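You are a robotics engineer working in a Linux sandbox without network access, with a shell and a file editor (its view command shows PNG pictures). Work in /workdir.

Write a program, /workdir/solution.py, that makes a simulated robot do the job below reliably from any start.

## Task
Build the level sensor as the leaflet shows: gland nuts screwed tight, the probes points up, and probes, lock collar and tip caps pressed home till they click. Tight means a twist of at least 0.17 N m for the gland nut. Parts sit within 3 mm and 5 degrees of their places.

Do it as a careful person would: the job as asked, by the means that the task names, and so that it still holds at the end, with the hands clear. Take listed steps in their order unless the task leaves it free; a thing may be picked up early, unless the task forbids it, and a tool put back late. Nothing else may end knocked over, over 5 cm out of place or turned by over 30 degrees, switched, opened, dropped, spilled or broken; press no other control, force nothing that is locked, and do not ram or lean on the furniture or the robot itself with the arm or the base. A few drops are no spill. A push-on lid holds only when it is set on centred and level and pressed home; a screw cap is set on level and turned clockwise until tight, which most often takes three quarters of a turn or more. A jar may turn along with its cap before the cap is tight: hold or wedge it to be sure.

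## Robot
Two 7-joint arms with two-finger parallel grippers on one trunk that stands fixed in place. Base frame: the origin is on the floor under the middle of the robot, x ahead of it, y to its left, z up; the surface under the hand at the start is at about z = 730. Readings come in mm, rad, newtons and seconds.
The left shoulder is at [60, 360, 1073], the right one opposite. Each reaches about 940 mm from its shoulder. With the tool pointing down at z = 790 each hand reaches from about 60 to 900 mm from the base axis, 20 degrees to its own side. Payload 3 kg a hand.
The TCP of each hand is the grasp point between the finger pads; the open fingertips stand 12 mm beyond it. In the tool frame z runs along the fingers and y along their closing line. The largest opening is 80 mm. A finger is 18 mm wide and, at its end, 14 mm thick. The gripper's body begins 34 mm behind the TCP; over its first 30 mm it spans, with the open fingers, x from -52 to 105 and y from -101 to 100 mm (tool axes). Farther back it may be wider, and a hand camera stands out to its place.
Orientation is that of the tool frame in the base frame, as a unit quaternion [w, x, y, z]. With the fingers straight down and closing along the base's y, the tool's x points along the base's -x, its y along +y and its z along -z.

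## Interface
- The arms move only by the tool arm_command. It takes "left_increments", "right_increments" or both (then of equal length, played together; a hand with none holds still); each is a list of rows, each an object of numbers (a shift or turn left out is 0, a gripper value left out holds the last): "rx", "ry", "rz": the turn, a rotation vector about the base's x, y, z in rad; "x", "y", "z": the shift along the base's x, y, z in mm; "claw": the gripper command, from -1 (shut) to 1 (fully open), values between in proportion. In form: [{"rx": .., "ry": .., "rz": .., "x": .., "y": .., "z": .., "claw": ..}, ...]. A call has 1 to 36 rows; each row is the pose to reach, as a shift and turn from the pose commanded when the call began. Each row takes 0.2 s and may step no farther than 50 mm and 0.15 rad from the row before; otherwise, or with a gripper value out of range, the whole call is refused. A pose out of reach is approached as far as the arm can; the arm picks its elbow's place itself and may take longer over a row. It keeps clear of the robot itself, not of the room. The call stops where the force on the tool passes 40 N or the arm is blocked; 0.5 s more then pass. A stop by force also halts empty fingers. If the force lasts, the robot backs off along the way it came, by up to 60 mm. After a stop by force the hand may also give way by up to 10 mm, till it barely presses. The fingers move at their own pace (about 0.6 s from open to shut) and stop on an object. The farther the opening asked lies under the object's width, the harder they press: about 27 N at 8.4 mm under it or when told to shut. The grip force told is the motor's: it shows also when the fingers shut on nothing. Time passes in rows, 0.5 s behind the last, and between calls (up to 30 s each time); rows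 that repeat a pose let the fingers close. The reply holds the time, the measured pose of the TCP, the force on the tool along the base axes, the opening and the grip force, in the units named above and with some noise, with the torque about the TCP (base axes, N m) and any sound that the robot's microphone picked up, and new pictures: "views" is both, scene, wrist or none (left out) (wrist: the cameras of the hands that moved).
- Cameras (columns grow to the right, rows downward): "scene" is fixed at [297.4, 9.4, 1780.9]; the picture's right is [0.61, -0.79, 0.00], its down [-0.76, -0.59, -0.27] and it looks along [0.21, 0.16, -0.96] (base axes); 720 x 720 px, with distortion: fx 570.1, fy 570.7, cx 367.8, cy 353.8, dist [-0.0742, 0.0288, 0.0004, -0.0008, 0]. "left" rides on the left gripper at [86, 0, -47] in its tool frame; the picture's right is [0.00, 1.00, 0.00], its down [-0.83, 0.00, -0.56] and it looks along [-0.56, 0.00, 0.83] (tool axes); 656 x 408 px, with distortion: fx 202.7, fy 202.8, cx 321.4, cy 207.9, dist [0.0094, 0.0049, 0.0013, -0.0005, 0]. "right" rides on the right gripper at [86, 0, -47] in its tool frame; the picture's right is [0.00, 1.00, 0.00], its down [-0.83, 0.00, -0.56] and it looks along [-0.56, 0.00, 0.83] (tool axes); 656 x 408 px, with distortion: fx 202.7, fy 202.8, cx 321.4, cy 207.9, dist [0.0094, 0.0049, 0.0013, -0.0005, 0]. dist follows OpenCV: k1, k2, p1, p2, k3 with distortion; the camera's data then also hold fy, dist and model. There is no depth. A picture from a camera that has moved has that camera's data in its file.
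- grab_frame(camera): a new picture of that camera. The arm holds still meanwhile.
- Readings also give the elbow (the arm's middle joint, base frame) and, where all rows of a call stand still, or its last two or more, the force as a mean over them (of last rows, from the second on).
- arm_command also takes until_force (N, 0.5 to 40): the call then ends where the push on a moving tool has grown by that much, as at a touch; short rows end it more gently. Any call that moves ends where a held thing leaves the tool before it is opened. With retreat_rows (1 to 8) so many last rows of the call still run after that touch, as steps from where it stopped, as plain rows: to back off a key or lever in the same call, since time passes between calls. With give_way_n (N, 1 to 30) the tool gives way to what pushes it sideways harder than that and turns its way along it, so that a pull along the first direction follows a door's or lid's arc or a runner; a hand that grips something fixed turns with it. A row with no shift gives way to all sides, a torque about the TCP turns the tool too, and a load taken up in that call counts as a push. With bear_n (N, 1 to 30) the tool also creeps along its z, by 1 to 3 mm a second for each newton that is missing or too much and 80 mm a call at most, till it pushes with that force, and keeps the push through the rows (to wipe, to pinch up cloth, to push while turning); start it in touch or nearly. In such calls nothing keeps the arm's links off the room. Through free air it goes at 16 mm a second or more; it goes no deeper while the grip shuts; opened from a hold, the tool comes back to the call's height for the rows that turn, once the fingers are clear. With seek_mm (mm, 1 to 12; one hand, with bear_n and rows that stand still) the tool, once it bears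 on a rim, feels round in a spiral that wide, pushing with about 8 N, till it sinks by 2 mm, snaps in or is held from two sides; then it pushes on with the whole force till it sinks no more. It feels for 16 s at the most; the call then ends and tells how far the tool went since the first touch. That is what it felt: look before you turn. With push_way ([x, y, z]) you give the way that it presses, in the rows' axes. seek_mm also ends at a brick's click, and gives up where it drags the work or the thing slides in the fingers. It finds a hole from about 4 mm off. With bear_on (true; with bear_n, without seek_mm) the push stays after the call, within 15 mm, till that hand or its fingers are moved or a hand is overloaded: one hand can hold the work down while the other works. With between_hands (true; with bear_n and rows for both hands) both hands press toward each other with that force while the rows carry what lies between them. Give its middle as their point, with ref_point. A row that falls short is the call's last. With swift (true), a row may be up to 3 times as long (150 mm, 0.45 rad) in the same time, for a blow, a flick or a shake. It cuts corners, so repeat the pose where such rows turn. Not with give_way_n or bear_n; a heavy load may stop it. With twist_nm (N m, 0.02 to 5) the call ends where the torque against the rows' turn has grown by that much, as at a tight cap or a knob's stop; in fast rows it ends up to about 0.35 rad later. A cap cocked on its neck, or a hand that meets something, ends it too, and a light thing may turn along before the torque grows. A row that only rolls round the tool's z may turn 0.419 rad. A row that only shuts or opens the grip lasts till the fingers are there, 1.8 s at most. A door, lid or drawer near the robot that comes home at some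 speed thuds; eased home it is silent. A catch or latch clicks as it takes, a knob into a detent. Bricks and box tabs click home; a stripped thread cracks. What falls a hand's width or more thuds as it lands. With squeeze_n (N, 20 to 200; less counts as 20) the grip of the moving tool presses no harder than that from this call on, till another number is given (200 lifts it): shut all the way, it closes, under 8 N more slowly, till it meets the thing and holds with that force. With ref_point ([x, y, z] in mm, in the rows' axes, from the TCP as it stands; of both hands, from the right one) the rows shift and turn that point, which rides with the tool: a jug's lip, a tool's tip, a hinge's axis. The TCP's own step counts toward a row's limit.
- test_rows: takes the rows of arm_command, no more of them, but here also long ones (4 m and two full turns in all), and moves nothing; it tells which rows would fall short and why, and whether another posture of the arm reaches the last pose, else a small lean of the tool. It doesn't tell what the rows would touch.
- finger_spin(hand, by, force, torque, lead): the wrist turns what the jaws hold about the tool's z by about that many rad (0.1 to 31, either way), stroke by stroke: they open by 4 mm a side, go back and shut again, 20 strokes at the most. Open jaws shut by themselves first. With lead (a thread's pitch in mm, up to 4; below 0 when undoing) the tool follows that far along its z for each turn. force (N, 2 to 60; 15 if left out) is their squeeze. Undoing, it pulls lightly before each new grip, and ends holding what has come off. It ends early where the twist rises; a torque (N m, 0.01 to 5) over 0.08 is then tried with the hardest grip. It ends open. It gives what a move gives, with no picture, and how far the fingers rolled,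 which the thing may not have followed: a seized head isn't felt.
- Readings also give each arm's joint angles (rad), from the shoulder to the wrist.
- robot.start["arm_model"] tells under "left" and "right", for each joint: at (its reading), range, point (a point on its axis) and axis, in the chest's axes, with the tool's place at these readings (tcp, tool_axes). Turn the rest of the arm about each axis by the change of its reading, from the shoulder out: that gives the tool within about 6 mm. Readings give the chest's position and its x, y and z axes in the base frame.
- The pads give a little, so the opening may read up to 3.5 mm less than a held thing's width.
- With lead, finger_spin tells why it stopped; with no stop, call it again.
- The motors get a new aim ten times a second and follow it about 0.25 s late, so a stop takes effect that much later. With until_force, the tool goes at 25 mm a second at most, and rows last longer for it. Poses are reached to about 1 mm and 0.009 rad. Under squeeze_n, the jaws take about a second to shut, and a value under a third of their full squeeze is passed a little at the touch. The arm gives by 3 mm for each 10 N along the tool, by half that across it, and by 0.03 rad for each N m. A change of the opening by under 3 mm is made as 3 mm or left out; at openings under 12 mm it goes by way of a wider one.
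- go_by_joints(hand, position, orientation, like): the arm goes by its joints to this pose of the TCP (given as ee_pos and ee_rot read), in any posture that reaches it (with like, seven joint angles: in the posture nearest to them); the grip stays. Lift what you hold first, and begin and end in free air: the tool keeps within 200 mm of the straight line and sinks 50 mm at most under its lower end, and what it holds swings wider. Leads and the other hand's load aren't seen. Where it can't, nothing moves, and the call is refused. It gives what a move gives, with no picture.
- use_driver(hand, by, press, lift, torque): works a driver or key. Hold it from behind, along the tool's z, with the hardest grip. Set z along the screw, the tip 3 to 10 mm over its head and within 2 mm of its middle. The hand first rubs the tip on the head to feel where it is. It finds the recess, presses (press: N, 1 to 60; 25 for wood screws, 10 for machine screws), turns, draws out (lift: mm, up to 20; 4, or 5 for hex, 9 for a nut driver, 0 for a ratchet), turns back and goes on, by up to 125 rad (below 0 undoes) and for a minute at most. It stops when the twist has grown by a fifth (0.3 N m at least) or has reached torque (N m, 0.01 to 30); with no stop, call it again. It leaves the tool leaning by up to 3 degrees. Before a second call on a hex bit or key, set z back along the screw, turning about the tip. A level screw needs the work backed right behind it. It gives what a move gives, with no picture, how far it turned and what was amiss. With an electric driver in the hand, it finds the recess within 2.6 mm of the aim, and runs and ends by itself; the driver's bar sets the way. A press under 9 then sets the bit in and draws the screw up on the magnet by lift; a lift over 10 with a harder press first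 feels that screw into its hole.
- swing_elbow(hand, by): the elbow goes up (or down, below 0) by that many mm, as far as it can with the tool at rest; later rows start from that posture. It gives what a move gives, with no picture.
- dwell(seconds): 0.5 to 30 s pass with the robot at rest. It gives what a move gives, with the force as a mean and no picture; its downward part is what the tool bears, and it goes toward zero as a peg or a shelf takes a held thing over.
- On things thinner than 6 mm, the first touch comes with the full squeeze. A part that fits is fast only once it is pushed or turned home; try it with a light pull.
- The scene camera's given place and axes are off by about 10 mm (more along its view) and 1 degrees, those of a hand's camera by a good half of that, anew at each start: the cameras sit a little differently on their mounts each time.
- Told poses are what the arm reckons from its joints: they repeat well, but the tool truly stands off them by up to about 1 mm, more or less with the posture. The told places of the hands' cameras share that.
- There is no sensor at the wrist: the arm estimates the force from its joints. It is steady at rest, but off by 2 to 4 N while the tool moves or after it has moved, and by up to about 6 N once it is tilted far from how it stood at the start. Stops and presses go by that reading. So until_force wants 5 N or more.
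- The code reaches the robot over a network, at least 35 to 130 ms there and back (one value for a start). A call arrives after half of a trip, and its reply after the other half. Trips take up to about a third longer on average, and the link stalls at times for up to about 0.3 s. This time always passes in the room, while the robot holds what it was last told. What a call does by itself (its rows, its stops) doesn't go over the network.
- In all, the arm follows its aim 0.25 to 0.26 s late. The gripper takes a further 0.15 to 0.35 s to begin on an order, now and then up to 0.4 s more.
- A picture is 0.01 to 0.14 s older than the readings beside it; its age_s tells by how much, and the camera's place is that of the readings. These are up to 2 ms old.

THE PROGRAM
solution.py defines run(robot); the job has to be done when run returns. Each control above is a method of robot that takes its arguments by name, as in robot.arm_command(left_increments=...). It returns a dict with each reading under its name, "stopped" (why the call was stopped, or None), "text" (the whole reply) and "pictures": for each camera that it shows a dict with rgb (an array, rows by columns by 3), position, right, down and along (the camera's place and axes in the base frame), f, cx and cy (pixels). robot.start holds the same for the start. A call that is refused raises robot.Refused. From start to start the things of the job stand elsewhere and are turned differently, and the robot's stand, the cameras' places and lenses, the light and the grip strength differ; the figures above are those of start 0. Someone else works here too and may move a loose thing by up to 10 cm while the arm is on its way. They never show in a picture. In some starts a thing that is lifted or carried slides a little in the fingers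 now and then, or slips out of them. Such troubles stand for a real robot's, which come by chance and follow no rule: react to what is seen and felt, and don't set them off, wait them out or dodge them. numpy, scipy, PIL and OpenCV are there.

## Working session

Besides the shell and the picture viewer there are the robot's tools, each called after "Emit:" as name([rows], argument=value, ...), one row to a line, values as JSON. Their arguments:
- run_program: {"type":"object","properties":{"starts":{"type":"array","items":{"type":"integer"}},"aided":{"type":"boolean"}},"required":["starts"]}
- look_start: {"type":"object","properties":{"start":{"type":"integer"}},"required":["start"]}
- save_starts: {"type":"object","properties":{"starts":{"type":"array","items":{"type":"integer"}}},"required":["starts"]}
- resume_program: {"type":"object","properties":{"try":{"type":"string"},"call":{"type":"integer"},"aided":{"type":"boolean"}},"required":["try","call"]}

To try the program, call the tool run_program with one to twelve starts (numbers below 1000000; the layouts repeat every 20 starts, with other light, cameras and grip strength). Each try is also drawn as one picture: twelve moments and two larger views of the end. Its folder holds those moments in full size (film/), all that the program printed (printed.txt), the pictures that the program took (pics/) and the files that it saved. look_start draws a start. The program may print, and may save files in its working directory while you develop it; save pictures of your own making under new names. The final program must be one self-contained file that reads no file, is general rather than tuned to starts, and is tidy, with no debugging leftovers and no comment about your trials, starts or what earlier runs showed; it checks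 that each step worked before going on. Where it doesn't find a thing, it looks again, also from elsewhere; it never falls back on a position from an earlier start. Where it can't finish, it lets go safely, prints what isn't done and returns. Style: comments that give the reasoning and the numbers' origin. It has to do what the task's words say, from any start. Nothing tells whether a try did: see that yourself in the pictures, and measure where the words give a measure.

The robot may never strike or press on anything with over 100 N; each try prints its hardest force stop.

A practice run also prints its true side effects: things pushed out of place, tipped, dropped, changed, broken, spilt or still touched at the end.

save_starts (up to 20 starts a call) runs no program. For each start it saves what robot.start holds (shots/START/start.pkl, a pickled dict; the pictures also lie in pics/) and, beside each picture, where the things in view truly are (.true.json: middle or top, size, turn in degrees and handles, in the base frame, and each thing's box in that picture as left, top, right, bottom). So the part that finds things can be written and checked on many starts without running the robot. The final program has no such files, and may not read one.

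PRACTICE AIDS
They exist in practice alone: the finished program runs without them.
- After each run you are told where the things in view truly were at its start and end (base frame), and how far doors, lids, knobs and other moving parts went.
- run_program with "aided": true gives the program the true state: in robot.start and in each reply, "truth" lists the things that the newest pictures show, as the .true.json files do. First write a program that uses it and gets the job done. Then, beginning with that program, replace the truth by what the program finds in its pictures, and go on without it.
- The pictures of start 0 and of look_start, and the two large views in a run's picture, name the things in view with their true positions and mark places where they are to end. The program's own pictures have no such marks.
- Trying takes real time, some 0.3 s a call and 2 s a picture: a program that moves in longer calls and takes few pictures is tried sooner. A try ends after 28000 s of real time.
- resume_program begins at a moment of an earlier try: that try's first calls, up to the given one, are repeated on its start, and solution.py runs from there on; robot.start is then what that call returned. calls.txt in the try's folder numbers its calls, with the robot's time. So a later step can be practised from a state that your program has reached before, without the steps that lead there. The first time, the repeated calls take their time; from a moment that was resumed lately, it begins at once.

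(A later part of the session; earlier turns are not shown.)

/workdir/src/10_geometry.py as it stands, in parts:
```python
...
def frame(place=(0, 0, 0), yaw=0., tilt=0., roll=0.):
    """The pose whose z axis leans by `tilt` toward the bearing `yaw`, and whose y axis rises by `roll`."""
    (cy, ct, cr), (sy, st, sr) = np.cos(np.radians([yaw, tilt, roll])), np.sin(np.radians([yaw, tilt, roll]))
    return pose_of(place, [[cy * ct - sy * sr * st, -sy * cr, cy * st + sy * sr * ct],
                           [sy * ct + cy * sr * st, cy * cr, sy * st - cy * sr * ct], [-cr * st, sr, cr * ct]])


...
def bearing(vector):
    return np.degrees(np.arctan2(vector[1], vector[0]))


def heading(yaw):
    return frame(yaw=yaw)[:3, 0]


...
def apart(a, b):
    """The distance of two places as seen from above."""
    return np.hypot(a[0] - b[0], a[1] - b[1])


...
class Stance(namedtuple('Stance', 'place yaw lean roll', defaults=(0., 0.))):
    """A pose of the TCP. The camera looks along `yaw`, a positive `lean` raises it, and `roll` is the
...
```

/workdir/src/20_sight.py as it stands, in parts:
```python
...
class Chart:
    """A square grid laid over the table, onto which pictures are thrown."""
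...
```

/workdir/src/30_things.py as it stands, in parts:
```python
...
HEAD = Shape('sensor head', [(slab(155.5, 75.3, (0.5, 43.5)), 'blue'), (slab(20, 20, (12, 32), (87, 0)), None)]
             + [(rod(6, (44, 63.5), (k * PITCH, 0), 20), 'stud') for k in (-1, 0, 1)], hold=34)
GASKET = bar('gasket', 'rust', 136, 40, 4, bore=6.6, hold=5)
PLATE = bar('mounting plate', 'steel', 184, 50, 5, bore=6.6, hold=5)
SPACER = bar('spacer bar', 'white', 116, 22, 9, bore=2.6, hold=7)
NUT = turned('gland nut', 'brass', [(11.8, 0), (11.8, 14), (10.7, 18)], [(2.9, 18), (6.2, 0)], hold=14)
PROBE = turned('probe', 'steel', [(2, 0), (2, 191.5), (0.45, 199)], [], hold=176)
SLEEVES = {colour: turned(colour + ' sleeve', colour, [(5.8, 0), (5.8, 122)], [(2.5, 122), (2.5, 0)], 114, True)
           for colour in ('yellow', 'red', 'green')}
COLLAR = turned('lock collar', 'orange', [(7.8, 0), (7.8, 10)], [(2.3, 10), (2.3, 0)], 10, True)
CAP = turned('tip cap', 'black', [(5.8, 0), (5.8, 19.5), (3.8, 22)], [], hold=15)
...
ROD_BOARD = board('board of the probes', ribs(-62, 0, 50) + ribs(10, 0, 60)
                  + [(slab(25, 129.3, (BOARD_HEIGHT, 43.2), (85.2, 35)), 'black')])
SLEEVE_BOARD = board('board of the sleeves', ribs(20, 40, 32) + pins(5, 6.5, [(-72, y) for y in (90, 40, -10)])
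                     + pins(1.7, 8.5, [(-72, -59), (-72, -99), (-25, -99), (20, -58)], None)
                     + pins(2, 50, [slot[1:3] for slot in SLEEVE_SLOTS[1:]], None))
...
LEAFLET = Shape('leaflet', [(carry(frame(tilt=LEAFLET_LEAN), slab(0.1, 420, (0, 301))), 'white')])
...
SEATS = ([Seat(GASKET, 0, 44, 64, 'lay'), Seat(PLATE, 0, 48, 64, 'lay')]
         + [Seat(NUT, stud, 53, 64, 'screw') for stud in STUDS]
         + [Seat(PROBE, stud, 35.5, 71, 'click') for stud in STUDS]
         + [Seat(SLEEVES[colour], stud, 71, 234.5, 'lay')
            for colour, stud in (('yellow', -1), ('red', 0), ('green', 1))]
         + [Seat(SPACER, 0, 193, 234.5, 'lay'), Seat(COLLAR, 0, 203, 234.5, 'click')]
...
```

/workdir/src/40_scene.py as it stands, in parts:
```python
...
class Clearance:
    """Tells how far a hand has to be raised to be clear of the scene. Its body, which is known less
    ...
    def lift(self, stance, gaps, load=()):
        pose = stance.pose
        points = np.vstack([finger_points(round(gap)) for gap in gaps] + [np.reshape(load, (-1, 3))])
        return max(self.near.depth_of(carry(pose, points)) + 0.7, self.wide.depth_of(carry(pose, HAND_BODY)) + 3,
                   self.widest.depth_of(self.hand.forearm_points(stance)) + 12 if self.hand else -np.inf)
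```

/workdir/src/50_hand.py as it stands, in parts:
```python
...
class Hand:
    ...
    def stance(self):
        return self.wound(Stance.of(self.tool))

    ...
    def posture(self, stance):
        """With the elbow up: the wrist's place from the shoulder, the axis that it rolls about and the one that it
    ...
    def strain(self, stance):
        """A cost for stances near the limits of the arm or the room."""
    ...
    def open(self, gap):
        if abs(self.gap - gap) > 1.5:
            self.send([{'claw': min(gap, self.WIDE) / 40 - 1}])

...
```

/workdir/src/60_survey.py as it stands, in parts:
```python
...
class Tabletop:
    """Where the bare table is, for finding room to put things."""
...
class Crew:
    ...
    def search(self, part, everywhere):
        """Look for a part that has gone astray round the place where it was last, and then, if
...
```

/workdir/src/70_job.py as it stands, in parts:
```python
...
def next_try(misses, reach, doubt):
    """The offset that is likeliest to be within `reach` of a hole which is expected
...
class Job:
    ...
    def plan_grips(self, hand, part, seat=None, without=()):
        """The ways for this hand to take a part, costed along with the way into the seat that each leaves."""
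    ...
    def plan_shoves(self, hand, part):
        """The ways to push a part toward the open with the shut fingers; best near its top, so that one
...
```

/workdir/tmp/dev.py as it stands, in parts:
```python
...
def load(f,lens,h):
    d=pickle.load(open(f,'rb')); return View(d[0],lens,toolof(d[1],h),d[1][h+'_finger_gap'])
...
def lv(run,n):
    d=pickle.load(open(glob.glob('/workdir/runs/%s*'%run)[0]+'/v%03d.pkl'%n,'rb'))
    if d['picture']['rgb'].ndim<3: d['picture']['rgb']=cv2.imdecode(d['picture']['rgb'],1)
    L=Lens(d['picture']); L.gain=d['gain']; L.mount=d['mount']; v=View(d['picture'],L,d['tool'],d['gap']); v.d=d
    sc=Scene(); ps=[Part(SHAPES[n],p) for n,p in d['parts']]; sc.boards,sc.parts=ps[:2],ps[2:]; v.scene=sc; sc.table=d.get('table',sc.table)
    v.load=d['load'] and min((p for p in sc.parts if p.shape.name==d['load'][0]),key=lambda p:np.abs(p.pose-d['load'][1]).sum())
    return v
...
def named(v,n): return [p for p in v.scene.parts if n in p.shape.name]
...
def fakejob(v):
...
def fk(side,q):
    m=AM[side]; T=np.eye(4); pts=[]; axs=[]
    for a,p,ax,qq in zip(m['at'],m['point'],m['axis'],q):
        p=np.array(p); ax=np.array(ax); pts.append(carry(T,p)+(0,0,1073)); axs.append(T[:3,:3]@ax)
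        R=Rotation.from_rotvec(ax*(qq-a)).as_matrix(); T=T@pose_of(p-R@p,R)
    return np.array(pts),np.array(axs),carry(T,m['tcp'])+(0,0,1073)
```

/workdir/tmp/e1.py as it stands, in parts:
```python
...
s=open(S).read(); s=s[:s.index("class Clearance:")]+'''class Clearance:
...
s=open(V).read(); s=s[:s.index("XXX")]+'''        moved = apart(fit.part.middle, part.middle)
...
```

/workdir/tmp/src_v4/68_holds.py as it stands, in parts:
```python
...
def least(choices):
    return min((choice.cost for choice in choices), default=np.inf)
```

```bash
cd /workdir && sed -n 271,520p src/70_job.py; cat tmp/devtail.py tmp/build.py
```

```text
                choices.append(Choice(cost + 12 * cramped + 6 * across, stance.raised(12), home))
        return choices

    def free_spots(self, part):
        """(cost, place, yaws of the hand) for putting a part aside."""
        hand, plank, tabletop = self.hand, self.scene.boards[0], self.crew.tabletop
        if part.shape is PLATE and part.contains(self.scene.slots(plank)[1].middle, 10):
            # The probes keep the hand from the plate's middle. On the gasket's empty ribs it is clear of them.
            return [(0, self.scene.slots(plank)[0].foot, [hand.stance.yaw])]
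        edge, things = tabletop.room([part])
        size = part.shape.size / 2
        cost = (np.maximum(size + 140 - things, 0) + 3 * np.maximum(size + 60 - edge, 0) + 1e4 * (edge < 35)
                + np.maximum(abs(tabletop.distance(hand.shoulder) - 530) - 150, 0)
                + 0.1 * tabletop.distance(part.middle))
        if hand in part.failed:   # let the other hand have a go
            cost += 0.5 * np.maximum(np.maximum(*[tabletop.distance(each.shoulder) for each in self.crew.hands]), 700)
        return [(1e4 - score, np.array([*place, TABLE]), range(0, 360, 30))
                for score, place, _ in tabletop.chart.peaks(lambda _: 1e4 - cost, [0], 60, 8)]

    def set_down(self):
        """Put the load on a free spot. A part that can only go in upright is put as upright as the hand
        can lean near the table; the others may also lie, and a probe has to."""
        hand, part, shape = self.hand, self.hand.load, self.hand.load.shape
        tilts = [-90, 90] if shape is PROBE else [0, -90, 90] if shape.round and shape.height > 20 else [0]
        aims = [wrap(upright_lean(hand.grip) + tilt) for tilt in tilts] if abs(hand.grip[1, 2]) < 0.5 else [0]
        leans = {(lean, abs(lean - aim) + 0.2 * abs(lean)) for aim in aims for lean in np.clip(aim, -20, (50, 70))}
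        room, choices = Clearance(self.scene, 3, [part], hand), []
        for (cost, spot, yaws), (lean, lean_cost) in itertools.product(self.free_spots(part), leans):
            for yaw in yaws:
                turned_so = Stance(np.zeros(3), yaw, lean).pose @ hand.grip
                points = carry(turned_so, shape.solids[0][0])
                stance = Stance(spot - (*points.mean(0)[:2], points[:, 2].min()), yaw, lean)
                lift = max(room.lift(stance, [hand.gap + 9], hand.load_points), 0)
                awkward = self.chance.uniform(0, 1 + 10 * part.detours)
                if shape.round and tilt_of(turned_so) > 45:   # it is best taken up again leaning in from its top
                    again = Stance(spot + turned_so[:3, 2] * shape.height / 3, bearing(turned_so[:, 2]), 48)
                    awkward += min(hand.strain(again) + 100 * (room.lift(again.raised(25), [20]) > 0), 100)
                if lift < 8:
                    choices.append(Choice(cost + 3 * lean_cost + lift + hand.strain(stance) + awkward,
                                          stance.raised(lift + STANDOFF), stance.raised(lift)))
        part.detours += 1
        hand.travel(choices)
        hand.lower(STANDOFF + 8, force=6, pace=3)
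        hand.release()

    def site_head(self):
        """Stand the head between the boards where both hands reach it at full height, with room
        for them all round. Tells whether it stands so."""
        head, tabletop = self.work.head, self.crew.tabletop
        self.tidy_up(HEAD)
        if not self.hand.load:
            self.locate(HEAD)
        edge, things = tabletop.room([head])
        x, y = np.moveaxis(tabletop.chart.xy, 2, 0)
        far = np.maximum(*[tabletop.distance(hand.shoulder) for hand in self.crew.hands])
        between = (self.scene.boards[1].foot[1] < y) & (y < self.scene.boards[0].foot[1])

        def merit(yaw):
            to_edge, to_things = (tabletop.least_along(layer, yaw, 2 * PITCH) for layer in (edge, things))
            shortfalls = ((far - 680, 1), (170 - to_things, 0.5), (88 - to_things, 5), (62 - to_edge, 5),
                          (420 - x, 1), (self.scene.table[0, 0] + 115 - x, 5))
            return (1e4 * between - 0.1 * far - 0.3 * abs(yaw)
                    - sum(weight * np.maximum(short, 0) for short, weight in shortfalls))

        score, place, yaw = tabletop.chart.peaks(merit, [0, -20, -40], 50)[0]
        if not self.hand.load:
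            now = merit(wrap(bearing(head.pose[:, 0]), 180))[tabletop.distance(head.foot) < 8].max()
            if now > score - 15 and tilt_of(head.pose) < 4:
                head.pose, self.fresh = frame((*head.foot[:2], TABLE), bearing(head.pose[:, 0])), None
                head.pose = with_gland_ahead(head, self.inspect())
                return True
            self.fetch(head)
        hand = self.hand
        stances = [carrying(hand.grip, frame((*place, TABLE)), yaw + turn) for turn in (0, 180)]
        hand.travel([Choice(hand.strain(stance) + 0.1 * abs(hand.wound(stance).yaw - hand.stance.yaw),
                            stance.raised(12), stance) for stance in stances])
        hand.lower(22, force=7, pace=3)
        hand.release()
        return False

    # -- Building ------------------------------------------------------------

    def build_in(self, seat):
        """One go at getting a part into its seat; tells whether it is home."""
        work, self.snaps = self.work, self.link.snaps
        self.tidy_up(seat.shape)
        if not self.hand.load:
            spare = self.spare(seat.shape)
            self.crew.turn_to(self.crew.hand_for(spare.middle) if spare and not self.goes else self.hand)
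            views, part = self.inspect(), work.built.get(seat)
            if self.goes and (seat not in work.clicked or seat in work.doubted):   # a click is proof enough
                part = work.found_in(seat, views)
            part = part or self.locate(seat.shape)
            if not work.is_in(part, seat):
                work.fast.discard(seat)
            elif work.is_home(work.built.setdefault(seat, part), seat):
                part.pose = work.home(seat)
                return True
            if seat.fastening != 'screw' or seat not in work.built:
                self.fetch(part, seat)

        hand = self.hand
        if hand.load and not work.is_in(hand.load, seat):
            work.built.pop(seat, None)
            self.rooms = [Clearance(self.scene, margin, [hand.load]) for margin in (1.5, 4)]
            choices = self.plan_puts(hand, seat, hand.grip)
            if not choices or hand.offers > 1 + (seat.shape is PROBE):
                hand.load.failed += [hand] * (hand.offers > 0)
                self.set_down()
                return False
            self.offer(seat, choices)
        self.fresh = None
        {'lay': self.lay, 'screw': self.screw, 'click': self.click}[seat.fastening](seat)
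        return False

    def offer(self, seat, choices):
        """Bring the load to its seat and feel for the way in."""
        hand, part, work = self.hand, self.hand.load, self.work
        hand.offers, self.fresh = hand.offers + 1, None
        if not part.shape.round:   # a bar hides the work from the camera, so look from beside it
            choices = [each._replace(stance=each.stance.shifted(side * 80 * each.stance.pose[:3, 1] + 15 * UP))
                       for each in choices for side in (-1, 1)]
        choice = hand.travel(choices)
        view = hand.look()
        if self.regard(view) < 0.3 and part.shape is PROBE:
            hand.offers = PATIENCE
            raise Mishap('the probe hangs askew in the fingers')
        if not work.track([view]) and abs(choice.then.lean) < 45 and hand.offers == 1:
            work.find_again(hand)

        mouth, yaw = work.mouth(seat), choice.then.yaw
        if not part.shape.round:
            yaw += wrap(bearing(mouth[:, 0]) - bearing(part.pose[:, 0]), 180)
        hover, depth = 10, min(0.25 * (seat.mouth - seat.foot), 8) + 1.5
        hand.move(carrying(hand.grip, mouth, yaw).raised(hover), pace=20)
        # A probe finds its hole from 1.2 mm off, the other parts from 1.8. Pads and
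        # camera fix the foot better sideways than in the direction of the view.
        reach, doubt, tries = (1.2, (1.8, 0.9), 24) if part.shape is PROBE else (1.8, (1.5, 1.1), 9)
        target, misses = frame(mouth[:3, 3], yaw), []
        while len(misses) < tries:
            aim = carry(target, (*next_try(misses, reach, doubt), 0))
            hand.settle(lambda: aim + UP * hover - part.foot)
            misses.append(carry(inverse(target), part.foot)[:2])
            hand.lower(hover + depth + 2, force=6, pace=2)
            if part.foot[2] < aim[2] - depth + 1.5:
                return
            if part.foot[2] > aim[2] + 1:   # nothing is there to touch: the part has slid down in the fingers
                hand.regrip(frame(UP * (aim[2] - part.foot[2])) @ part.pose)
            hover = HOVER
            hand.rise(aim[2] + hover + 1.5 - part.foot[2])
        self.withdraw(seat, 'did not go in')

    def withdraw(self, seat, reason):
        hand, part = self.hand, self.hand.load
        hand.rise(TABLE + seat.mouth + 15 - part.foot[2])
        if part.shape is CAP:
            hand.regrip(part.end_for_end().pose)   # its ends look much alike: it may be the closed one
        raise Mishap(f'the {seat} {reason}')

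    def let_go(self, seat, pose):
        part = self.work.built[seat] = self.hand.load
        self.hand.release()
        part.pose = pose

    def lay(self, seat):
        """Let the part down as far as the hand can follow; it slides the rest."""
        hand = self.hand
        depth = hand.load.foot[2] - TABLE - seat.foot
        room = Clearance(self.scene, 1.5, [hand.load])
        hindered = room.lift(hand.stance.raised(-depth), [hand.gap, hand.gap + 9])
        hand.lower(depth - max(hindered, -1), force=9, pace=2)
        self.let_go(seat, self.work.home(seat))

    def click(self, seat):
        hand, part, work, idle = self.hand, self.hand.load, self.work, self.hand.push
        home = TABLE + seat.foot
        stuck = hand.lower(part.foot[2] - home - 9, force=8) and part.foot[2] > home + 16
        for force in (18, 23, 28):   # the fits take at 10 to 20 N
            if self.link.snaps == self.snaps and not stuck:
                hand.lower(max(part.foot[2] - home, 0) + 8, force=max(force - hand.push + idle, 5), pace=1.5)
        if self.link.snaps == self.snaps and seat not in work.fast:
            self.withdraw(seat, 'did not click')
        work.doubted = [other for other in work.doubted if other != seat]
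        work.fast.add(seat)
        # The arm is a spring of 0.3 mm a newton along the tool and half that across it. Take off the
        # push, all but what its reading may be off: a pull of 7 N would draw the probe.
        hand.rise((hand.push - idle - 4) * 0.15 * (1 + abs(hand.tool[2, 2])))
        self.let_go(seat, work.home(seat))

    def screw(self, seat):
        hand, work = self.hand, self.work
        if hand.load:
            hand.lower(hand.load.foot[2] - TABLE - seat.foot - 4.5, force=5, pace=1.5)
            self.let_go(seat, hand.load.pose)
        nut = work.built[seat]
        place = np.array([*work.mouth(seat)[:2, 3], nut.foot[2] + NUT.hold + PAD_MIDDLE])
        if abs(hand.stance.lean) > 4 or np.linalg.norm(hand.stance.place - place) > 5:
            hand.travel([Choice(hand.strain(stance), stance, gap=NUT.width + 9)
                         for stance in (Stance(place, yaw) for yaw in range(0, 360, 30))])
        hand.move(Stance(place, hand.stance.yaw), pace=5)
        hand.settle(lambda: place - hand.stance.place)
        for _ in range(3):
            # The thread's pitch is 1.5 mm. The torque asked leaves room over the 0.17 N m that count as tight.
            stopped = self.link.call('finger_spin', hand=hand.side, by=31, force=15, torque=0.25, lead=1.5)
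            twist = re.search(r'about ([\d.]+) N m', str(stopped))
            if 'rose to the torque' in str(stopped) or twist and float(twist.group(1)) >= 0.2:
                work.fast.add(seat)
            if stopped or hand.stance.place[2] < TABLE + seat.foot + NUT.hold:
                break

    def build(self):
        if not (self.persist(self.take_stock) and self.persist(self.site_head)):
            return
        for _ in range(2 * len(SEATS)):   # some may have to be pressed again
            seat = self.work.next_seat()
            if not seat:
                return
            self.work.done.discard(seat)
            if not self.persist(self.build_in, seat):
                return
            self.work.done.add(seat)

    def clear_hands(self):
        for hand in sorted(self.crew.hands, key=lambda hand: hand is not self.hand):
            try:
                if hand.load:
                    self.set_down()
                hand.park()
            except Mishap as mishap:
                print(f'Could not clear the {hand.side} hand: {mishap}.')

    def report(self):
        missing = [str(seat) for seat in SEATS if not (self.work and seat in self.work.done)]
        if self.work and self.work.loose:
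            missing.append('a click fit that was heard to come loose')
        print('Not done: ' + '; '.join(missing) + '.' if missing else 'The level sensor is built.')


def run(robot):
    job = Job(robot)
    job.build()
    job.clear_hands()
    job.report()


# ======== DEV ========
import pickle as _pk, time as _tm, traceback as _tb, random as _rd
np.set_printoptions(suppress=True, precision=1, linewidth=200)
_LOG = open('log.txt', 'w'); _ST = dict(n=0, pic=0, job=None, truth=[], drop=None, drops={})
def _log(*a):
    j = _ST['job']
    print('%6.1f #%d' % (j.link.reading['time_s'] if j else 0, _ST['n']), *a, file=_LOG, flush=True)
def _P(p): return '%s %s t%.0f' % (p.shape.name, p.middle, tilt_of(p.pose))
def _T(p):
    key = p.shape.name.split()[-1]
    c = [t for t in _ST['truth'] if key in t['name']]
    if not c: return ''
    t = min(c, key=lambda t: np.linalg.norm(p.middle - t['centre']))
    return 'err %s truetilt %s' % (p.middle - t['centre'], t['tilt'])
class _Robot:
    def __init__(s, r): s._r = r; s.start = r.start; s.Refused = r.Refused
    def __getattr__(s, name):
        def f(**k):
            _ST['n'] += 1
            j = _ST['job']; h = k.get('hand') or ('left' if 'left_increments' in k else 'right')
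            if name == 'arm_command' and _ST['drop'] is not None and j.hand.load and 'until_force' not in k:
                rows = k[h + '_increments']
                if not any('claw' in r for r in rows):
                    if _ST['drop'] < len(rows):
                        i = _ST['drop']; rows = rows[:i] + [dict(r, claw=min((j.hand.gap + 8) / 40 - 1, 1)) for r in (rows + rows[-1:] * 3)[i:i + 3]]
                        getattr(s._r, name)(**{h + '_increments': rows[:36]}); _ST['n'] += 1; _ST['drop'] = None
                        r = dict(getattr(s._r, name)(**{h + '_increments': [{'claw': -1.}]}), stopped='INJECTED: the held thing left the tool')
                        _log('    INJECTED DROP', j.hand.load.shape.name, r[h + '_ee_pos']); return r
                    _ST['drop'] -= len(rows)
            r = getattr(s._r, name)(**k)
            if name == 'grab_frame': _ST['truth'] = r.get('truth') or []
            elif name == 'test_rows':
                if 'fall short' in r['text']: _log('   test:', r['text'][:170])
            elif r['stopped'] or r.get('heard') or name in ('finger_spin', 'swing_elbow'):
                _log('   ', name, np.round(k.get('until_force', 0)), r[h + '_ee_pos'], r[h + '_ft_force'], r[h + '_finger_gap'], str(r['stopped']).replace('the force on the tool changed by as much as was asked', 'TOUCH#').split('#')[0][:150], r.get('heard', ''), r.get('fingers rolled', ''))
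            return r
        return f
def _wrap(cls, name, after=None, before=None):
    old = getattr(cls, name)
    def new(self, *a, **k):
        if before: before(self, *a, **k)
        try: r = old(self, *a, **k)
        except Mishap as m:
            if not getattr(m, 'told', 0): m.told = 1; _log('MISHAP in', name, m)
            raise
        if after: after(self, r, *a, **k)
        return r
    setattr(cls, name, new)
def _look(self):
    r = self.link.robot.grab_frame(camera=self.side); p = r['pictures'][self.side]; _ST['pic'] += 1
    j = _ST['job']
    _pk.dump(dict(picture=dict(p, rgb=cv2.imencode('.png', p['rgb'])[1]), tool=self.tool, gap=self.gap, side=self.side, gain=self.lens.gain, mount=self.lens.mount, truth=r.get('truth'), table=j.scene.table,
                  parts=[(q.shape.name, q.pose) for q in j.scene.boards + j.scene.parts], load=self.load and (self.load.shape.name, self.load.pose)), open('v%03d.pkl' % _ST['pic'], 'wb'))
    s = self.stance; _log('  look v%03d' % _ST['pic'], self.side, s.place, '%.0f %.0f' % (s.yaw, s.lean), 'q', np.array(self.link.reading[self.side + '_joint angles']))
    return View(p, self.lens, self.tool, self.gap)
Hand.look = _look
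_wrap(Crew, 'survey', lambda s, r: _log('SURVEY', [h.lens.mount for h in s.hands], s.scene.table.ravel(), *['\n     ' + _P(p) for p in s.scene.parts if p.shape.small or p.shape in (HEAD, LEAFLET)], 'astray', len(s.scene.astray)))
_wrap(Job, 'build_in', lambda s, r, seat: r and _log('DONE', seat), lambda s, seat: _log('==', seat, 'go', s.goes, 'DOUBTED' * (seat in s.work.doubted)))
_wrap(Job, 'site_head', None, lambda s: _log('== site', s.goes))
_wrap(Scene, 'best', lambda s, r, *a, **k: _log('  best %.2f' % r.score, _P(r.part), _T(r.part)))
_wrap(Work, 'track', lambda s, r, v: _log('  track', r, s.head.foot, '%.1f' % bearing(s.head.pose[:, 0])))
_wrap(Work, 'found_in', lambda s, r, seat, v: _log('  found_in', r and (carry(inverse(s.head.pose), r.foot) - (seat.stud * PITCH, 0, seat.foot), 't%.1f' % tilt_of(r.pose), _T(r)), 'clicks', s.link.snaps, s.link.pops))
def _after_take(s, r, p, w):
    _log('  take', _P(p), s.side, 'gap', s.gap, 'stance', s.stance.place, '%.0f %.0f %.0f' % s.stance[1:], 'grip', s.grip[:3, 3], 'up %.0f' % upright_lean(s.grip))
    key = p.shape.name.split()[-1]; n = _ST['drops'].get(key, 0)
    _ST['drop'] = None
    if p not in _ST['job'].work.built.values() and n < _MOST and _ST['rd'].random() < _DROP.get(key, _DROP.get('*', 0)):
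        _ST['drop'] = _ST['rd'].randrange(1, 26); _ST['drops'][key] = n + 1
_wrap(Hand, 'take', _after_take)
def _before_regard(s, v): _ST['grip'] = s.hand.grip; _ST['fits'] = []
def _after_regard(s, r, v):
    f = _ST.pop('fits'); n = (len(f) - 1) // 3
    _log('  regard steady %.2f z %.2f free %.2f' % (f[0].score, max([x.score for x in f[1:1 + min(n, 9)]] + [0]), max([x.score for x in f[1 + min(n, 9):]] + [0])), 'dfoot', s.hand.grip[:3, 3] - _ST['grip'][:3, 3], 'dlean %.1f' % (upright_lean(s.hand.grip) - upright_lean(_ST['grip'])), _T(s.hand.load))
_wrap(Job, 'regard', _after_regard, _before_regard)
_bie = by_its_ends
def by_its_ends(p, *a):
    r = _bie(p, *a); _log('  ends %.2f' % r.score, _P(r.part), _T(r.part), 'flip' * int(r.part.axis @ p.axis < 0)); return r
def _after_fit(s, r, part, views, *a, **k):
    if 'fits' in _ST: _ST['fits'].append(r)
    else:
        who = [f.name for f in _tb.extract_stack(limit=4)[:2]]
        if who[1] in ('pick', 'track', 'find_leaflet', 'find_point'): _log('    fit(%s) %.2f' % (who[1], r.score), part.shape.name, 'd', r.part.middle - part.middle, 'axis %.0f' % bearing(r.part.axis) if who[1] == 'find_point' else '')
_wrap(Scene, 'fit', _after_fit)
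for _c, _ns in ((Job, ('pick', 'offer', 'set_down', 'lay', 'click', 'screw', 'make_room', 'shove')), (Crew, ('search',)), (Work, ('find_again',))):
    for _n in _ns: _wrap(_c, _n, None, (lambda n: lambda s, *a, **k: _log(' ', n, *[_P(x) for x in a if isinstance(x, Part)], k or ''))(_n))
_wrap(Job, 'plan_grips', lambda s, r, hand, part, *a: _log('  plan', hand.side, part.shape.name, len(r), '%.0f' % least(r)))
_wrap(Hand, 'untangle', None, lambda s: _log('  UNTANGLE', s.side))
_wrap(Hand, 'follow', lambda s, r, *a, **k: r or _log('  FELL SHORT', s.stance.place, a[-1].place))
_wrap(Hand, 'release', lambda s, r: _log('  release', s.stance.place, '%.0f %.0f' % s.stance[1:3]))
_init = Job.__init__
def _new_init(s, r): _init(s, r); _ST['job'] = s
Job.__init__ = _new_init
_SH = [HEAD, GASKET, PLATE, SPACER, NUT, PROBE, COLLAR, CAP, LEAFLET, ROD_BOARD, SLEEVE_BOARD, *SLEEVES.values()]
_CL = [Part, Scene, Tabletop, Chart, Seat]
def _ids(j): return _SH + _CL + j.crew.hands
def _save(s, seat):
    if s.goes or seat in s.work.doubted: return
    ids = _ids(s)
    class PK(_pk.Pickler):
        def persistent_id(_, o):
            for i, x in enumerate(ids):
                if o is x: return i
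    w = {k: v for k, v in s.work.__dict__.items() if k not in ('link', 'scene')}
    PK(open('state%02d.pkl' % _ALL.index(seat), 'wb')).dump(dict(scene=s.scene.__dict__, work=w, top={k: v for k, v in s.crew.tabletop.__dict__.items() if k in ('bare', 'corners')}, sounds=(s.link.snaps, s.link.pops), side=s.hand.side,
        hands=[(h.lens.gain, h.lens.mount, h.easy_joints) for h in s.crew.hands], t=s.link.reading['time_s'], n=_ST['n']))
    _log('STATE', _ALL.index(seat))
_wrap(Job, 'build_in', None, _save)
_ALL = SEATS[:]
def _restore(robot, f):
    robot.start = dict(robot.start, pictures={h: robot.grab_frame(camera=h)['pictures'][h] for h in ('left', 'right')})
    def stock(s):
        ids = _ids(s)
        class UP_(_pk.Unpickler):
            def persistent_load(_, i): return ids[i]
        st = UP_(open(f, 'rb')).load()
        s.scene.__dict__.update(st['scene']); s.work = Work(s.link, s.scene, None); s.work.__dict__.update(st['work']); s.link.snaps, s.link.pops = st['sounds']
        s.crew.tabletop = t = Tabletop.__new__(Tabletop); t.__dict__.update(st['top']); t.scene, t.chart = s.scene, Chart((600, 250), 800, 5); t.cells = np.dstack([t.chart.xy, np.zeros(t.chart.xy.shape[:2])])
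        for h, (g, m, q) in zip(s.crew.hands, st['hands']): h.lens.gain, h.lens.mount, h.easy_joints, h.margin = g, m, q, 12.
        s.crew.hand = s.crew.hands[st['side'] == 'right']
        return True
    Job.take_stock, Job.site_head = stock, lambda s: True
_run = run
def run(robot):
    global SEATS
    _ST['rd'] = _rd.Random(int(abs(robot.start['pictures']['scene']['rgb'].astype(float).sum())) + _SEED)
    robot = _Robot(robot)
    if _STATE: _restore(robot, _STATE)
    SEATS = SEATS[:_LIMIT]
    try: _run(robot)
    except Exception:
        _log(_tb.format_exc()); raise
    _log('END')
# build.py [limit [drop-dict [most [statefile]]]]
import glob,sys
s=''.join(open(f).read() for f in sorted(glob.glob('/workdir/src/*.py')))
a=sys.argv[1:]+[None]*4
if a[0]: s+=open('/workdir/tmp/devtail.py').read()+'_LIMIT = %s\n_DROP = %s\n_MOST = %s\n_STATE = %r\n_SEED = 0\n'%(a[0],a[1] or '{}',a[2] or 1,a[3])
open('/workdir/solution.py','w').write(s); compile(s,'s','exec'); print(len(s.split('\n')),'lines')
```

```bash
cd /workdir && cat tmp/t44.py; echo ------; cat tmp/t54.py; echo -----; cat tmp/t59.py; echo ----; grep -n "def strain" -A22 tmp/src_v4/50_hand.py
```

```text
exec(open('/workdir/tmp/dev.py').read())
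import re
def nominal(side,st):
    sh=np.array([60,360*(1 if side=='left' else -1),1073.]); along=st.pose[:3,2]
    w=st.place-207*along-sh
    span=np.linalg.norm(w)
    u=w-(w@along)*along; u/=np.linalg.norm(u)
    for _ in range(3):
        W=w-88*u; span=np.linalg.norm(W)
        dip=np.degrees(np.arccos(W[2]/span)+np.arccos(np.clip((span**2+393**2-327**2)/(786*span),-1,1)))
        f=frame(yaw=bearing(W),tilt=dip)[:3,2]; f5=frame(yaw=bearing(W),tilt=dip+12)[:3,2]
        a=np.cross(f5,along); a/=np.linalg.norm(a)
        if IT: u=np.cross(along,a); u*=np.sign(u@(w-(w@along)*along))
    return W+sh,f,a
for IT in (0,1):
  rows=[]
  for f in sorted(glob.glob('/workdir/runs/018*/log.txt')):
    for l in open(f):
        m=re.search(r'look v\d+ (\w+) \[(.*?)\] (\S+) (\S+) q \[(.*?)\]',l)
        if not m: continue
        side=m.group(1); q=np.array(m.group(5).split(),float); P,A,t=fk(side,q); pl=np.array(m.group(2).split(),float); P+=pl-t
        st=Stance(pl,float(m.group(3)),float(m.group(4)))
        W,fw,a=nominal(side,st); s=-1 if side=='left' else 1
        if a@A[5]<0: flip=1; a=-a
        else: flip=0
        F=(P[5]-P[3])/393
        d=[(P[5]+s*110*A[5])-(W+s*110*a),(P[5]-150*F+s*90*A[5])-(W-150*fw+s*90*a),P[5]-W]
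        rows.append([abs(st.lean),pl[2],flip,*[np.hypot(*x[:2]) for x in d],*[x[2] for x in d]])
  r=np.array(rows)
  for name,sel in (('down low',(r[:,0]<8)&(r[:,1]<860)),('down high',(r[:,0]<8)&(r[:,1]>=860)),('lean<50',(r[:,0]>=8)&(r[:,0]<50)),('lean>50',r[:,0]>=50)):
    x=r[sel]; print(IT,name,len(x),'flip %.2f'%x[:,2].mean(),'horiz 50/90/99',np.percentile(x[:,3:6],(50,90,99),0).T.round().tolist(),'dz 1/10/50',np.percentile(x[:,6:],(1,10,50),0).T.round().tolist())
------
exec(open('/workdir/tmp/dev.py').read())
v=lv('018_start28',169); j=fakejob(v); p=named(v,'red')[0]
print(j.scene.table, [ (q.shape.name,q.middle) for q in j.scene.parts if apart(q.middle,p.middle)<200])
for h in j.crew.hands:
    t=time.time(); c=j.plan_shoves(h,p); print(h.side,len(c),time.time()-t)
    for x in c[:5]: print(x.cost,x.stance,x.then.place)
-----
exec(open('/workdir/tmp/dev.py').read())
cases=pickle.load(open('tmp/lying.pkl','rb'))
def widths(probe, view, mask, along):
    axis = carry(probe.pose, np.outer(along, UP))
    aside = np.cross(axis - view.camera()[:3, 3], probe.axis)
    aside /= np.linalg.norm(aside, axis=1)[:, None]
    pixels = view.project(axis[:, None] + np.linspace(-6, 6, 49)[:, None] * aside[:, None])
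    pale = view.colours(pixels)[..., ::2].min(2)
    over = pale - np.maximum(pale[:, :4].mean(1), pale[:, -4:].mean(1))[:, None]
    return ramp(over, 12, 60).sum(1) / 4, sample(mask, pixels).min(1) > 0
def align(probe, views, masks):
    along, shifts = np.arange(-50, 250, 0.5), np.arange(-40, 40.1, 0.5)
    merits = np.zeros((2, len(shifts)))
    for view, mask in zip(views, masks):
        width, shown = widths(probe, view, mask, along)
        for end, inward in ((0, 1), (PROBE.height, -1)):
            near = 100/max(np.linalg.norm(carry(probe.pose, UP*end) - view.camera()[:3,3]),100)
            depth = inward * (along - end - shifts[:, None])
            window = shown & (np.abs(depth - 5) < WIN)
            for way in (0, 1):
                model = np.interp(depth, (-0.5, 0.5, 7.5), (0, 0.3, 1) if (end > 0) != way else (0, 1, 1)) * window
                seen = width * window
                merits[way] += near**2 * ((model * seen).sum(1) ** 2 / ((model ** 2).sum(1) + 1e-9) - (seen.sum(1)) ** 2 / (window.sum(1) + 1e-9)) / ((seen ** 2).sum(1) + EPS)
    way, index = np.unravel_index(np.argmax(merits), merits.shape)
    return way, shifts[index], merits.max(1)
for WIN,EPS in ((12,20),(10,10)):
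  for k,(run,ns,t) in enumerate(cases[1:]):
    vs=[lv(run,n) for n in ns]; sc=vs[-1].scene; c=np.array(t['centre']); a=heading(t['yaw']+(90 if k<8 else -90))
    p=min((q for q in sc.parts if q.shape is PROBE),key=lambda q:np.linalg.norm(q.middle-c))
    masks=sc.masks(p,vs,[p])
    way,sh,m=align(p,vs,masks)
    q=Part(PROBE,p.pose@frame(UP*sh)); q=q.end_for_end() if way else q
    print(run,'before',p.middle-c,'t%.1f'%tilt_of(p.pose),'shift',sh,'after',q.middle-c,'RIGHT' if q.axis@a>0 else 'WRONG',m[way]-m[1-way],m.max())
----
86:    def strain(self, stance):
87-        """A cost for stances near the limits of the arm or the room. The wrist is 207 mm
88-        behind the TCP and 88 mm aside; upper arm and forearm are 327 and 393 mm long."""
89-        pose = stance.pose
90-        along = pose[:3, 2]
91-        wrist = stance.place - 207 * along - self.shoulder
92-        aside = wrist - (wrist @ along) * along
93-        wrist -= 88 * aside / np.linalg.norm(aside)
94-        span, twist = np.linalg.norm(wrist), abs(self.twist(stance))
95-        if not 200 < span < self.SPAN or twist > 150 or not self.scene.within_room(carry(pose, HAND_CORNERS)):
96-            return np.inf
97-        # With the elbow up, the wrist bends only one way from straight: down and toward the robot.
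98-        dip = np.degrees(np.arccos(wrist[2] / span) + np.arccos((span ** 2 + 393 ** 2 - 327 ** 2) / (786 * span)))
99-        bend = along @ frame(yaw=bearing(wrist), tilt=dip + 12)[:3, 0]
100-        return (0.5 * max(span - self.SPAN + 25, 0) + 0.02 * twist + 0.2 * max(twist - 120, 0)
101-                + 100 * max(0.1 - bend, 0))
102-
103-    def rows(self, path):
104-        start, last, rows = self.tool, np.zeros(3), []
105-        for stance in path:
106-            turn = Rotation.from_matrix(stance.pose[:3, :3] @ start[:3, :3].T).as_rotvec()
107-            if np.linalg.norm(turn - last) > np.pi:   # past half a turn, the vector would jump
108-                turn *= 1 - 2 * np.pi / np.linalg.norm(turn)
```

```bash
cd /workdir && cat > tmp/t60.py <<'E'
exec(open('/workdir/tmp/dev.py').read())
import re
v=lv('018_start28',169); j=fakejob(v)
def old(self,stance):
    pose=stance.pose; along=pose[:3,2]; wrist=stance.place-207*along-self.shoulder
    aside=wrist-(wrist@along)*along; wrist-=88*aside/np.linalg.norm(aside); span=np.linalg.norm(wrist)
    if not 200<span<712: return span,np.nan
    dip=np.degrees(np.arccos(wrist[2]/span)+np.arccos((span**2+393**2-327**2)/(786*span)))
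    return span, along@frame(yaw=bearing(wrist),tilt=dip+12)[:3,0]
def new(self,stance):
    wrist,forearm,_=self.posture(stance)
    return np.linalg.norm(wrist), np.cross(forearm,stance.pose[:3,2])@heading(bearing(wrist)+90)
rng=np.random.default_rng(0); R=[]
for i in range(3000):
    h=j.crew.hands[i%2]; st=Stance(np.array([rng.uniform(300,800),rng.uniform(-300,700),rng.uniform(740,1000)]),rng.uniform(-180,180),rng.choice([0,0,-20,30,48,62,76,90,-90]))
    R.append([st.lean,*old(h,st),*new(h,st)])
R=np.array(R); ok=~np.isnan(R[:,2])
for l in np.unique(R[:,0]):
    x=R[ok&(R[:,0]==l)]; print(l,len(x),'dspan',np.percentile(x[:,3]-x[:,1],(1,10,50,90,99)),'dbend',np.percentile(x[:,4]-x[:,2],(1,10,50,90,99)), 'newly out',((x[:,3]>712)).mean(), 'newly in', (R[~ok&(R[:,0]==l)][:,3]<712).mean())
# real postures: hinge side
rows=[]
for f in sorted(glob.glob('/workdir/runs/018*/log.txt')):
    for l in open(f):
        m=re.search(r'look v\d+ (\w+) \[(.*?)\] (\S+) (\S+) q \[(.*?)\]',l)
        if not m: continue
        side=m.group(1); q=np.array(m.group(5).split(),float); P,A,t=fk(side,q); pl=np.array(m.group(2).split(),float); P+=pl-t
        st=Stance(pl,float(m.group(3)),float(m.group(4))); h=j.crew.hands[side=='right']
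        W,fw,hinge=h.posture(st)
        rows.append([st.lean,hinge@A[5],np.linalg.norm(W+h.shoulder-P[5]),np.linalg.norm(P[5]-h.shoulder)-np.linalg.norm(W),h.strain(st),hinge@heading(bearing(W)+90)])
r=np.array(rows)
for name,sel in (('down',abs(r[:,0])<8),('lean',abs(r[:,0])>=8)):
    print(name,sel.sum(),np.percentile(r[sel,1:],(1,10,50,90,99),0).T)
st=Stance(np.array([500.,200,800]),0); h=j.crew.left
t=time.time()
for i in range(1000): h.strain(st)
print('strain ms',time.time()-t)
room=Clearance(j.scene,3,[],h); t=time.time()
for i in range(1000): room.lift(st,[20])
print('lift ms',time.time()-t)
t=time.time(); Clearance(j.scene,12,[],h); print('clear',time.time()-t)
for n in ('red','cap','spacer','collar'):
    p=named(v,n)[0]; seat=[s for s in SEATS if s.shape is p.shape][0]
    for h in j.crew.hands:
        t=time.time(); c=j.plan_grips(h,p,seat); print(n,h.side,len(c),least(c),'%.1fs'%(time.time()-t))
print([tuple(x) for x in (lambda m:[m.append(next_try(m,1.2,(1.8,.9))) or m[-1].round(2).tolist() for _ in range(24)])([])])
print([tuple(x) for x in (lambda m:[m.append(next_try(m,1.8,(1.5,1.1))) or m[-1].round(2).tolist() for _ in range(9)])([])])
E
python tmp/t60.py
```

```text
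-90.0 173 dspan [ 0.12  3.27 20.18 45.9  60.34] dbend [-0.12 -0.09  0.    0.09  0.12] newly out 0.03468208092485549 newly in 0.03076923076923077
-20.0 220 dspan [ 0.    0.16  2.98 23.42 68.3 ] dbend [-0.01 -0.    0.    0.04  0.13] newly out 0.0 newly in 0.010526315789473684
0.0 483 dspan [0. 0. 0. 0. 0.] dbend [-0.  0.  0.  0.  0.] newly out 0.0 newly in 0.015306122448979591
30.0 222 dspan [ 0.01  0.48  9.29 51.87 84.56] dbend [-0.01 -0.    0.01  0.12  0.21] newly out 0.009009009009009009 newly in 0.05785123966942149
48.0 202 dspan [ 0.09  1.89 17.15 60.54 79.31] dbend [-0.03 -0.02  0.01  0.19  0.25] newly out 0.009900990099009901 newly in 0.08661417322834646
62.0 198 dspan [ 0.08  2.53 24.59 59.1  78.57] dbend [-0.06 -0.03  0.01  0.16  0.28] newly out 0.015151515151515152 newly in 0.031746031746031744
76.0 226 dspan [ 0.01  2.61 23.26 51.14 64.45] dbend [-0.07 -0.05  0.01  0.16  0.22] newly out 0.01327433628318584 newly in 0.020833333333333332
90.0 183 dspan [ 0.07  3.05 22.84 48.83 62.98] dbend [-0.12 -0.09  0.01  0.11  0.17] newly out 0.00546448087431694 newly in 0.03896103896103896
down 2661 [[  0.82   0.92   0.99   1.     1.  ]
 [  6.5   10.21  17.92  37.17  56.98]
 [-19.41 -10.05   4.5   15.65  28.08]
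 [  0.03   0.18   1.07   3.3   12.04]
 [  1.     1.     1.     1.     1.  ]]
lean 105 [[  0.73   0.79   0.98   1.     1.  ]
 [  3.06  10.2   26.25  62.94  89.36]
 [-33.37 -19.91  -0.93  23.22  23.48]
 [  0.01   0.23   0.76   4.65  57.12]
 [ -0.33   0.44   0.91   1.     1.  ]]
strain ms 0.13533306121826172
lift ms 0.4008958339691162
clear 0.045060157775878906
red left 0 inf 0.4s
red right 0 inf 0.2s
cap left 626 28.809022110519646 1.9s
cap right 612 44.94864992433199 1.7s
spacer left 22 112.12740914967802 0.2s
spacer right 23 112.55418828501932 0.2s
collar left 53 12.908270304665454 0.3s
collar right 32 6.288846506218505 0.3s
[(0.0, 0.0), (-1.5, 0.0), (1.5, 0.0), (0.0, 1.25), (0.0, -1.25), (-2.75, 0.0), (2.75, 0.0), (-1.75, -1.25), (1.75, 1.25), (-1.75, 1.25), (1.75, -1.25), (-4.0, 0.0), (4.0, 0.0), (-3.25, -1.5), (3.25, -1.5), (-3.25, 1.5), (3.25, 1.5), (0.0, 0.0), (-0.5, -2.25), (-0.5, 2.25), (1.0, -2.25), (1.0, 2.25), (-5.25, 0.5), (5.25, -0.5)]
[(0.0, 0.0), (-1.75, 0.0), (1.75, 0.0), (0.0, -1.75), (0.0, 1.75), (-2.5, -1.5), (2.5, 1.5), (2.5, -1.5), (-2.5, 1.5)]
```

```bash
cd /workdir && ls runs/018_start28/*.pkl | grep state; cat >> tmp/dev.py <<'E'
def withtop(j,run):
    f=sorted(glob.glob(glob.glob('/workdir/runs/%s*'%run)[0]+'/state*.pkl'))[-1]
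    class U(pickle.Unpickler):
        def persistent_load(_,i): return ([HEAD, GASKET, PLATE, SPACER, NUT, PROBE, COLLAR, CAP, LEAFLET, ROD_BOARD, SLEEVE_BOARD, *SLEEVES.values(),Part, Scene, Tabletop, Chart, Seat]+j.crew.hands)[i]
    st=U(open(f,'rb')).load()
    j.crew.tabletop=t=Tabletop.__new__(Tabletop); t.__dict__.update(st['top']); t.scene,t.chart=j.scene,Chart((600,250),800,5); t.cells=np.dstack([t.chart.xy,np.zeros(t.chart.xy.shape[:2])])
    return j
E
cat > tmp/t54.py <<'E'
exec(open('/workdir/tmp/dev.py').read())
v=lv('018_start28',169); j=withtop(fakejob(v),'018_start28'); p=named(v,'red')[0]
print(j.scene.table, p.axis, [ (q.shape.name,q.middle) for q in j.scene.parts+j.scene.boards if apart(q.middle,p.middle)<300])
for h in j.crew.hands:
    t=time.time(); c=sorted(j.plan_shoves(h,p),key=lambda c:c.cost); print(h.side,len(c),time.time()-t)
    for x in c[:5]: print(x.cost,x.stance,x.then.place)
s=named(v,'spacer')[0]; seat=[x for x in SEATS if x.shape is SPACER][0]
c=sorted(j.plan_grips(j.crew.right,s,seat),key=lambda c:c.cost)
print(c[:3]); print(j.work.built.keys())
Image.fromarray(v.rgb.clip(0,255).astype(np.uint8)[::-1,::-1]).save('tmp/a.png')
E
python tmp/t54.py
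```

```text
runs/018_start28/state00.pkl
runs/018_start28/state01.pkl
runs/018_start28/state02.pkl
runs/018_start28/state03.pkl
runs/018_start28/state04.pkl
runs/018_start28/state05.pkl
runs/018_start28/state06.pkl
runs/018_start28/state07.pkl
runs/018_start28/state08.pkl
runs/018_start28/state09.pkl
[[ 455. -340.]
 [1240.  890.]] [ 0.97 -0.24  0.  ] [('spacer bar', array([673.68, -14.04, 755.5 ])), ('green sleeve', array([743.78, -33.7 , 800.  ])), ('lock collar', array([ 695.99, -112.77,  744.  ])), ('tip cap', array([627.35, -36.62, 744.47])), ('tip cap', array([555.98, -81.63, 744.8 ])), ('tip cap', array([804.12, -50.88, 735.8 ])), ('probe', array([607.89, 199.36, 865.87])), ('probe', array([515.12, 200.18, 865.4 ])), ('probe', array([561.43, 199.63, 865.33])), ('sensor head', array([561.04, 199.4 , 751.5 ])), ('gasket', array([561.04, 199.4 , 776.  ])), ('mounting plate', array([561.04, 199.4 , 780.5 ])), ('gland nut', array([515.05, 200.34, 792.  ])), ('gland nut', array([561.04, 199.4 , 792.  ])), ('gland nut', array([607.04, 198.46, 792.  ])), ('yellow sleeve', array([610.03, 201.36, 862.  ])), ('red sleeve', array([652.61,  91.35, 735.8 ])), ('board of the sleeves', array([653.88, -54.13, 734.5 ]))]
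left 20 0.7859315872192383
-3.506653707172873 Stance(place=array([573.88,  91.4 , 767.98]), yaw=np.float64(285.8383280618158), lean=35, roll=0.0) [604.66 100.13 745.98]
3.0270658473995695 Stance(place=array([571.25,  99.99, 775.5 ]), yaw=np.float64(255.83832806181582), lean=35, roll=0.0) [602.28  92.16 753.5 ]
4.971628690947412 Stance(place=array([571.25,  99.99, 775.5 ]), yaw=np.float64(255.83832806181582), lean=35, roll=0.0) [617.79  88.25 753.5 ]
6.835019527261338 Stance(place=array([573.88,  91.4 , 767.98]), yaw=np.float64(285.8383280618158), lean=35, roll=0.0) [604.66 100.13 745.98]
10.282492878426226 Stance(place=array([573.52, 108.99, 775.5 ]), yaw=np.float64(255.83832806181582), lean=35, roll=0.0) [604.55 101.16 753.5 ]
right 16 0.5883634090423584
-17.975477676161297 Stance(place=array([572.  ,  98.02, 768.6 ]), yaw=np.float64(105.8383280618158), lean=0, roll=0.0) [602.79 106.75 746.6 ]
-13.657897161079653 Stance(place=array([572.  ,  98.02, 764.7 ]), yaw=np.float64(105.8383280618158), lean=0, roll=0.0) [602.79 106.75 742.7 ]
2.612298087535482 Stance(place=array([573.07, 107.18, 774.8 ]), yaw=np.float64(75.8383280618158), lean=-20, roll=0.0) [604.09  99.36 752.8 ]
7.332677403950974 Stance(place=array([571.93, 102.69, 774.8 ]), yaw=np.float64(75.8383280618158), lean=-20, roll=0.0) [602.96  94.86 752.8 ]
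8.057008722884895 Stance(place=array([572.94, 106.67, 768.6 ]), yaw=np.float64(75.8383280618158), lean=0, roll=0.0) [603.96  98.84 746.6 ]
[Choice(cost=np.float64(112.2722088348685), stance=Stance(place=array([673.54,  14.96, 785.7 ]), yaw=np.float64(-269.7212882887118), lean=np.float64(0.0), roll=np.float64(0.0)), then=Stance(place=array([673.54,  14.96, 763.7 ]), yaw=np.float64(-269.7212882887118), lean=np.float64(0.0), roll=np.float64(0.0)), gap=np.float64(34.0), width=np.float64(22.0)), Choice(cost=np.float64(120.08797312874806), stance=Stance(place=array([673.5 ,  23.08, 785.7 ]), yaw=np.float64(-269.7212882887118), lean=np.float64(0.0), roll=np.float64(0.0)), then=Stance(place=array([673.5 ,  23.08, 763.7 ]), yaw=np.float64(-269.7212882887118), lean=np.float64(0.0), roll=np.float64(0.0)), gap=np.float64(34.0), width=np.float64(22.0)), Choice(cost=np.float64(123.10193770629087), stance=Stance(place=array([673.67, -12.04, 783.46]), yaw=np.float64(-269.7212882887118), lean=np.float64(29.999999999999996), roll=np.float64(0.0)), then=Stance(place=array([673.67, -12.04, 761.46]), yaw=np.float64(-269.7212882887118), lean=np.float64(29.999999999999996), roll=np.float64(0.0)), gap=np.float64(30.0), width=np.float64(22.0))]
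dict_keys([Seat(shape=<__main__.Shape object at 0x7f50b549ca50>, stud=0, foot=44, mouth=64, fastening='lay'), Seat(shape=<__main__.Shape object at 0x7f50b549cb90>, stud=0, foot=48, mouth=64, fastening='lay'), Seat(shape=<__main__.Shape object at 0x7f50b55fe520>, stud=1, foot=53, mouth=64, fastening='screw'), Seat(shape=<__main__.Shape object at 0x7f50b55fe520>, stud=0, foot=53, mouth=64, fastening='screw'), Seat(shape=<__main__.Shape object at 0x7f50b55fe520>, stud=-1, foot=53, mouth=64, fastening='screw'), Seat(shape=<__main__.Shape object at 0x7f50b5488ef0>, stud=1, foot=35.5, mouth=71, fastening='click'), Seat(shape=<__main__.Shape object at 0x7f50b5488ef0>, stud=0, foot=35.5, mouth=71, fastening='click'), Seat(shape=<__main__.Shape object at 0x7f50b5488ef0>, stud=-1, foot=35.5, mouth=71, fastening='click'), Seat(shape=<__main__.Shape object at 0x7f50b55d2360>, stud=-1, foot=71, mouth=234.5, fastening='lay')])
```

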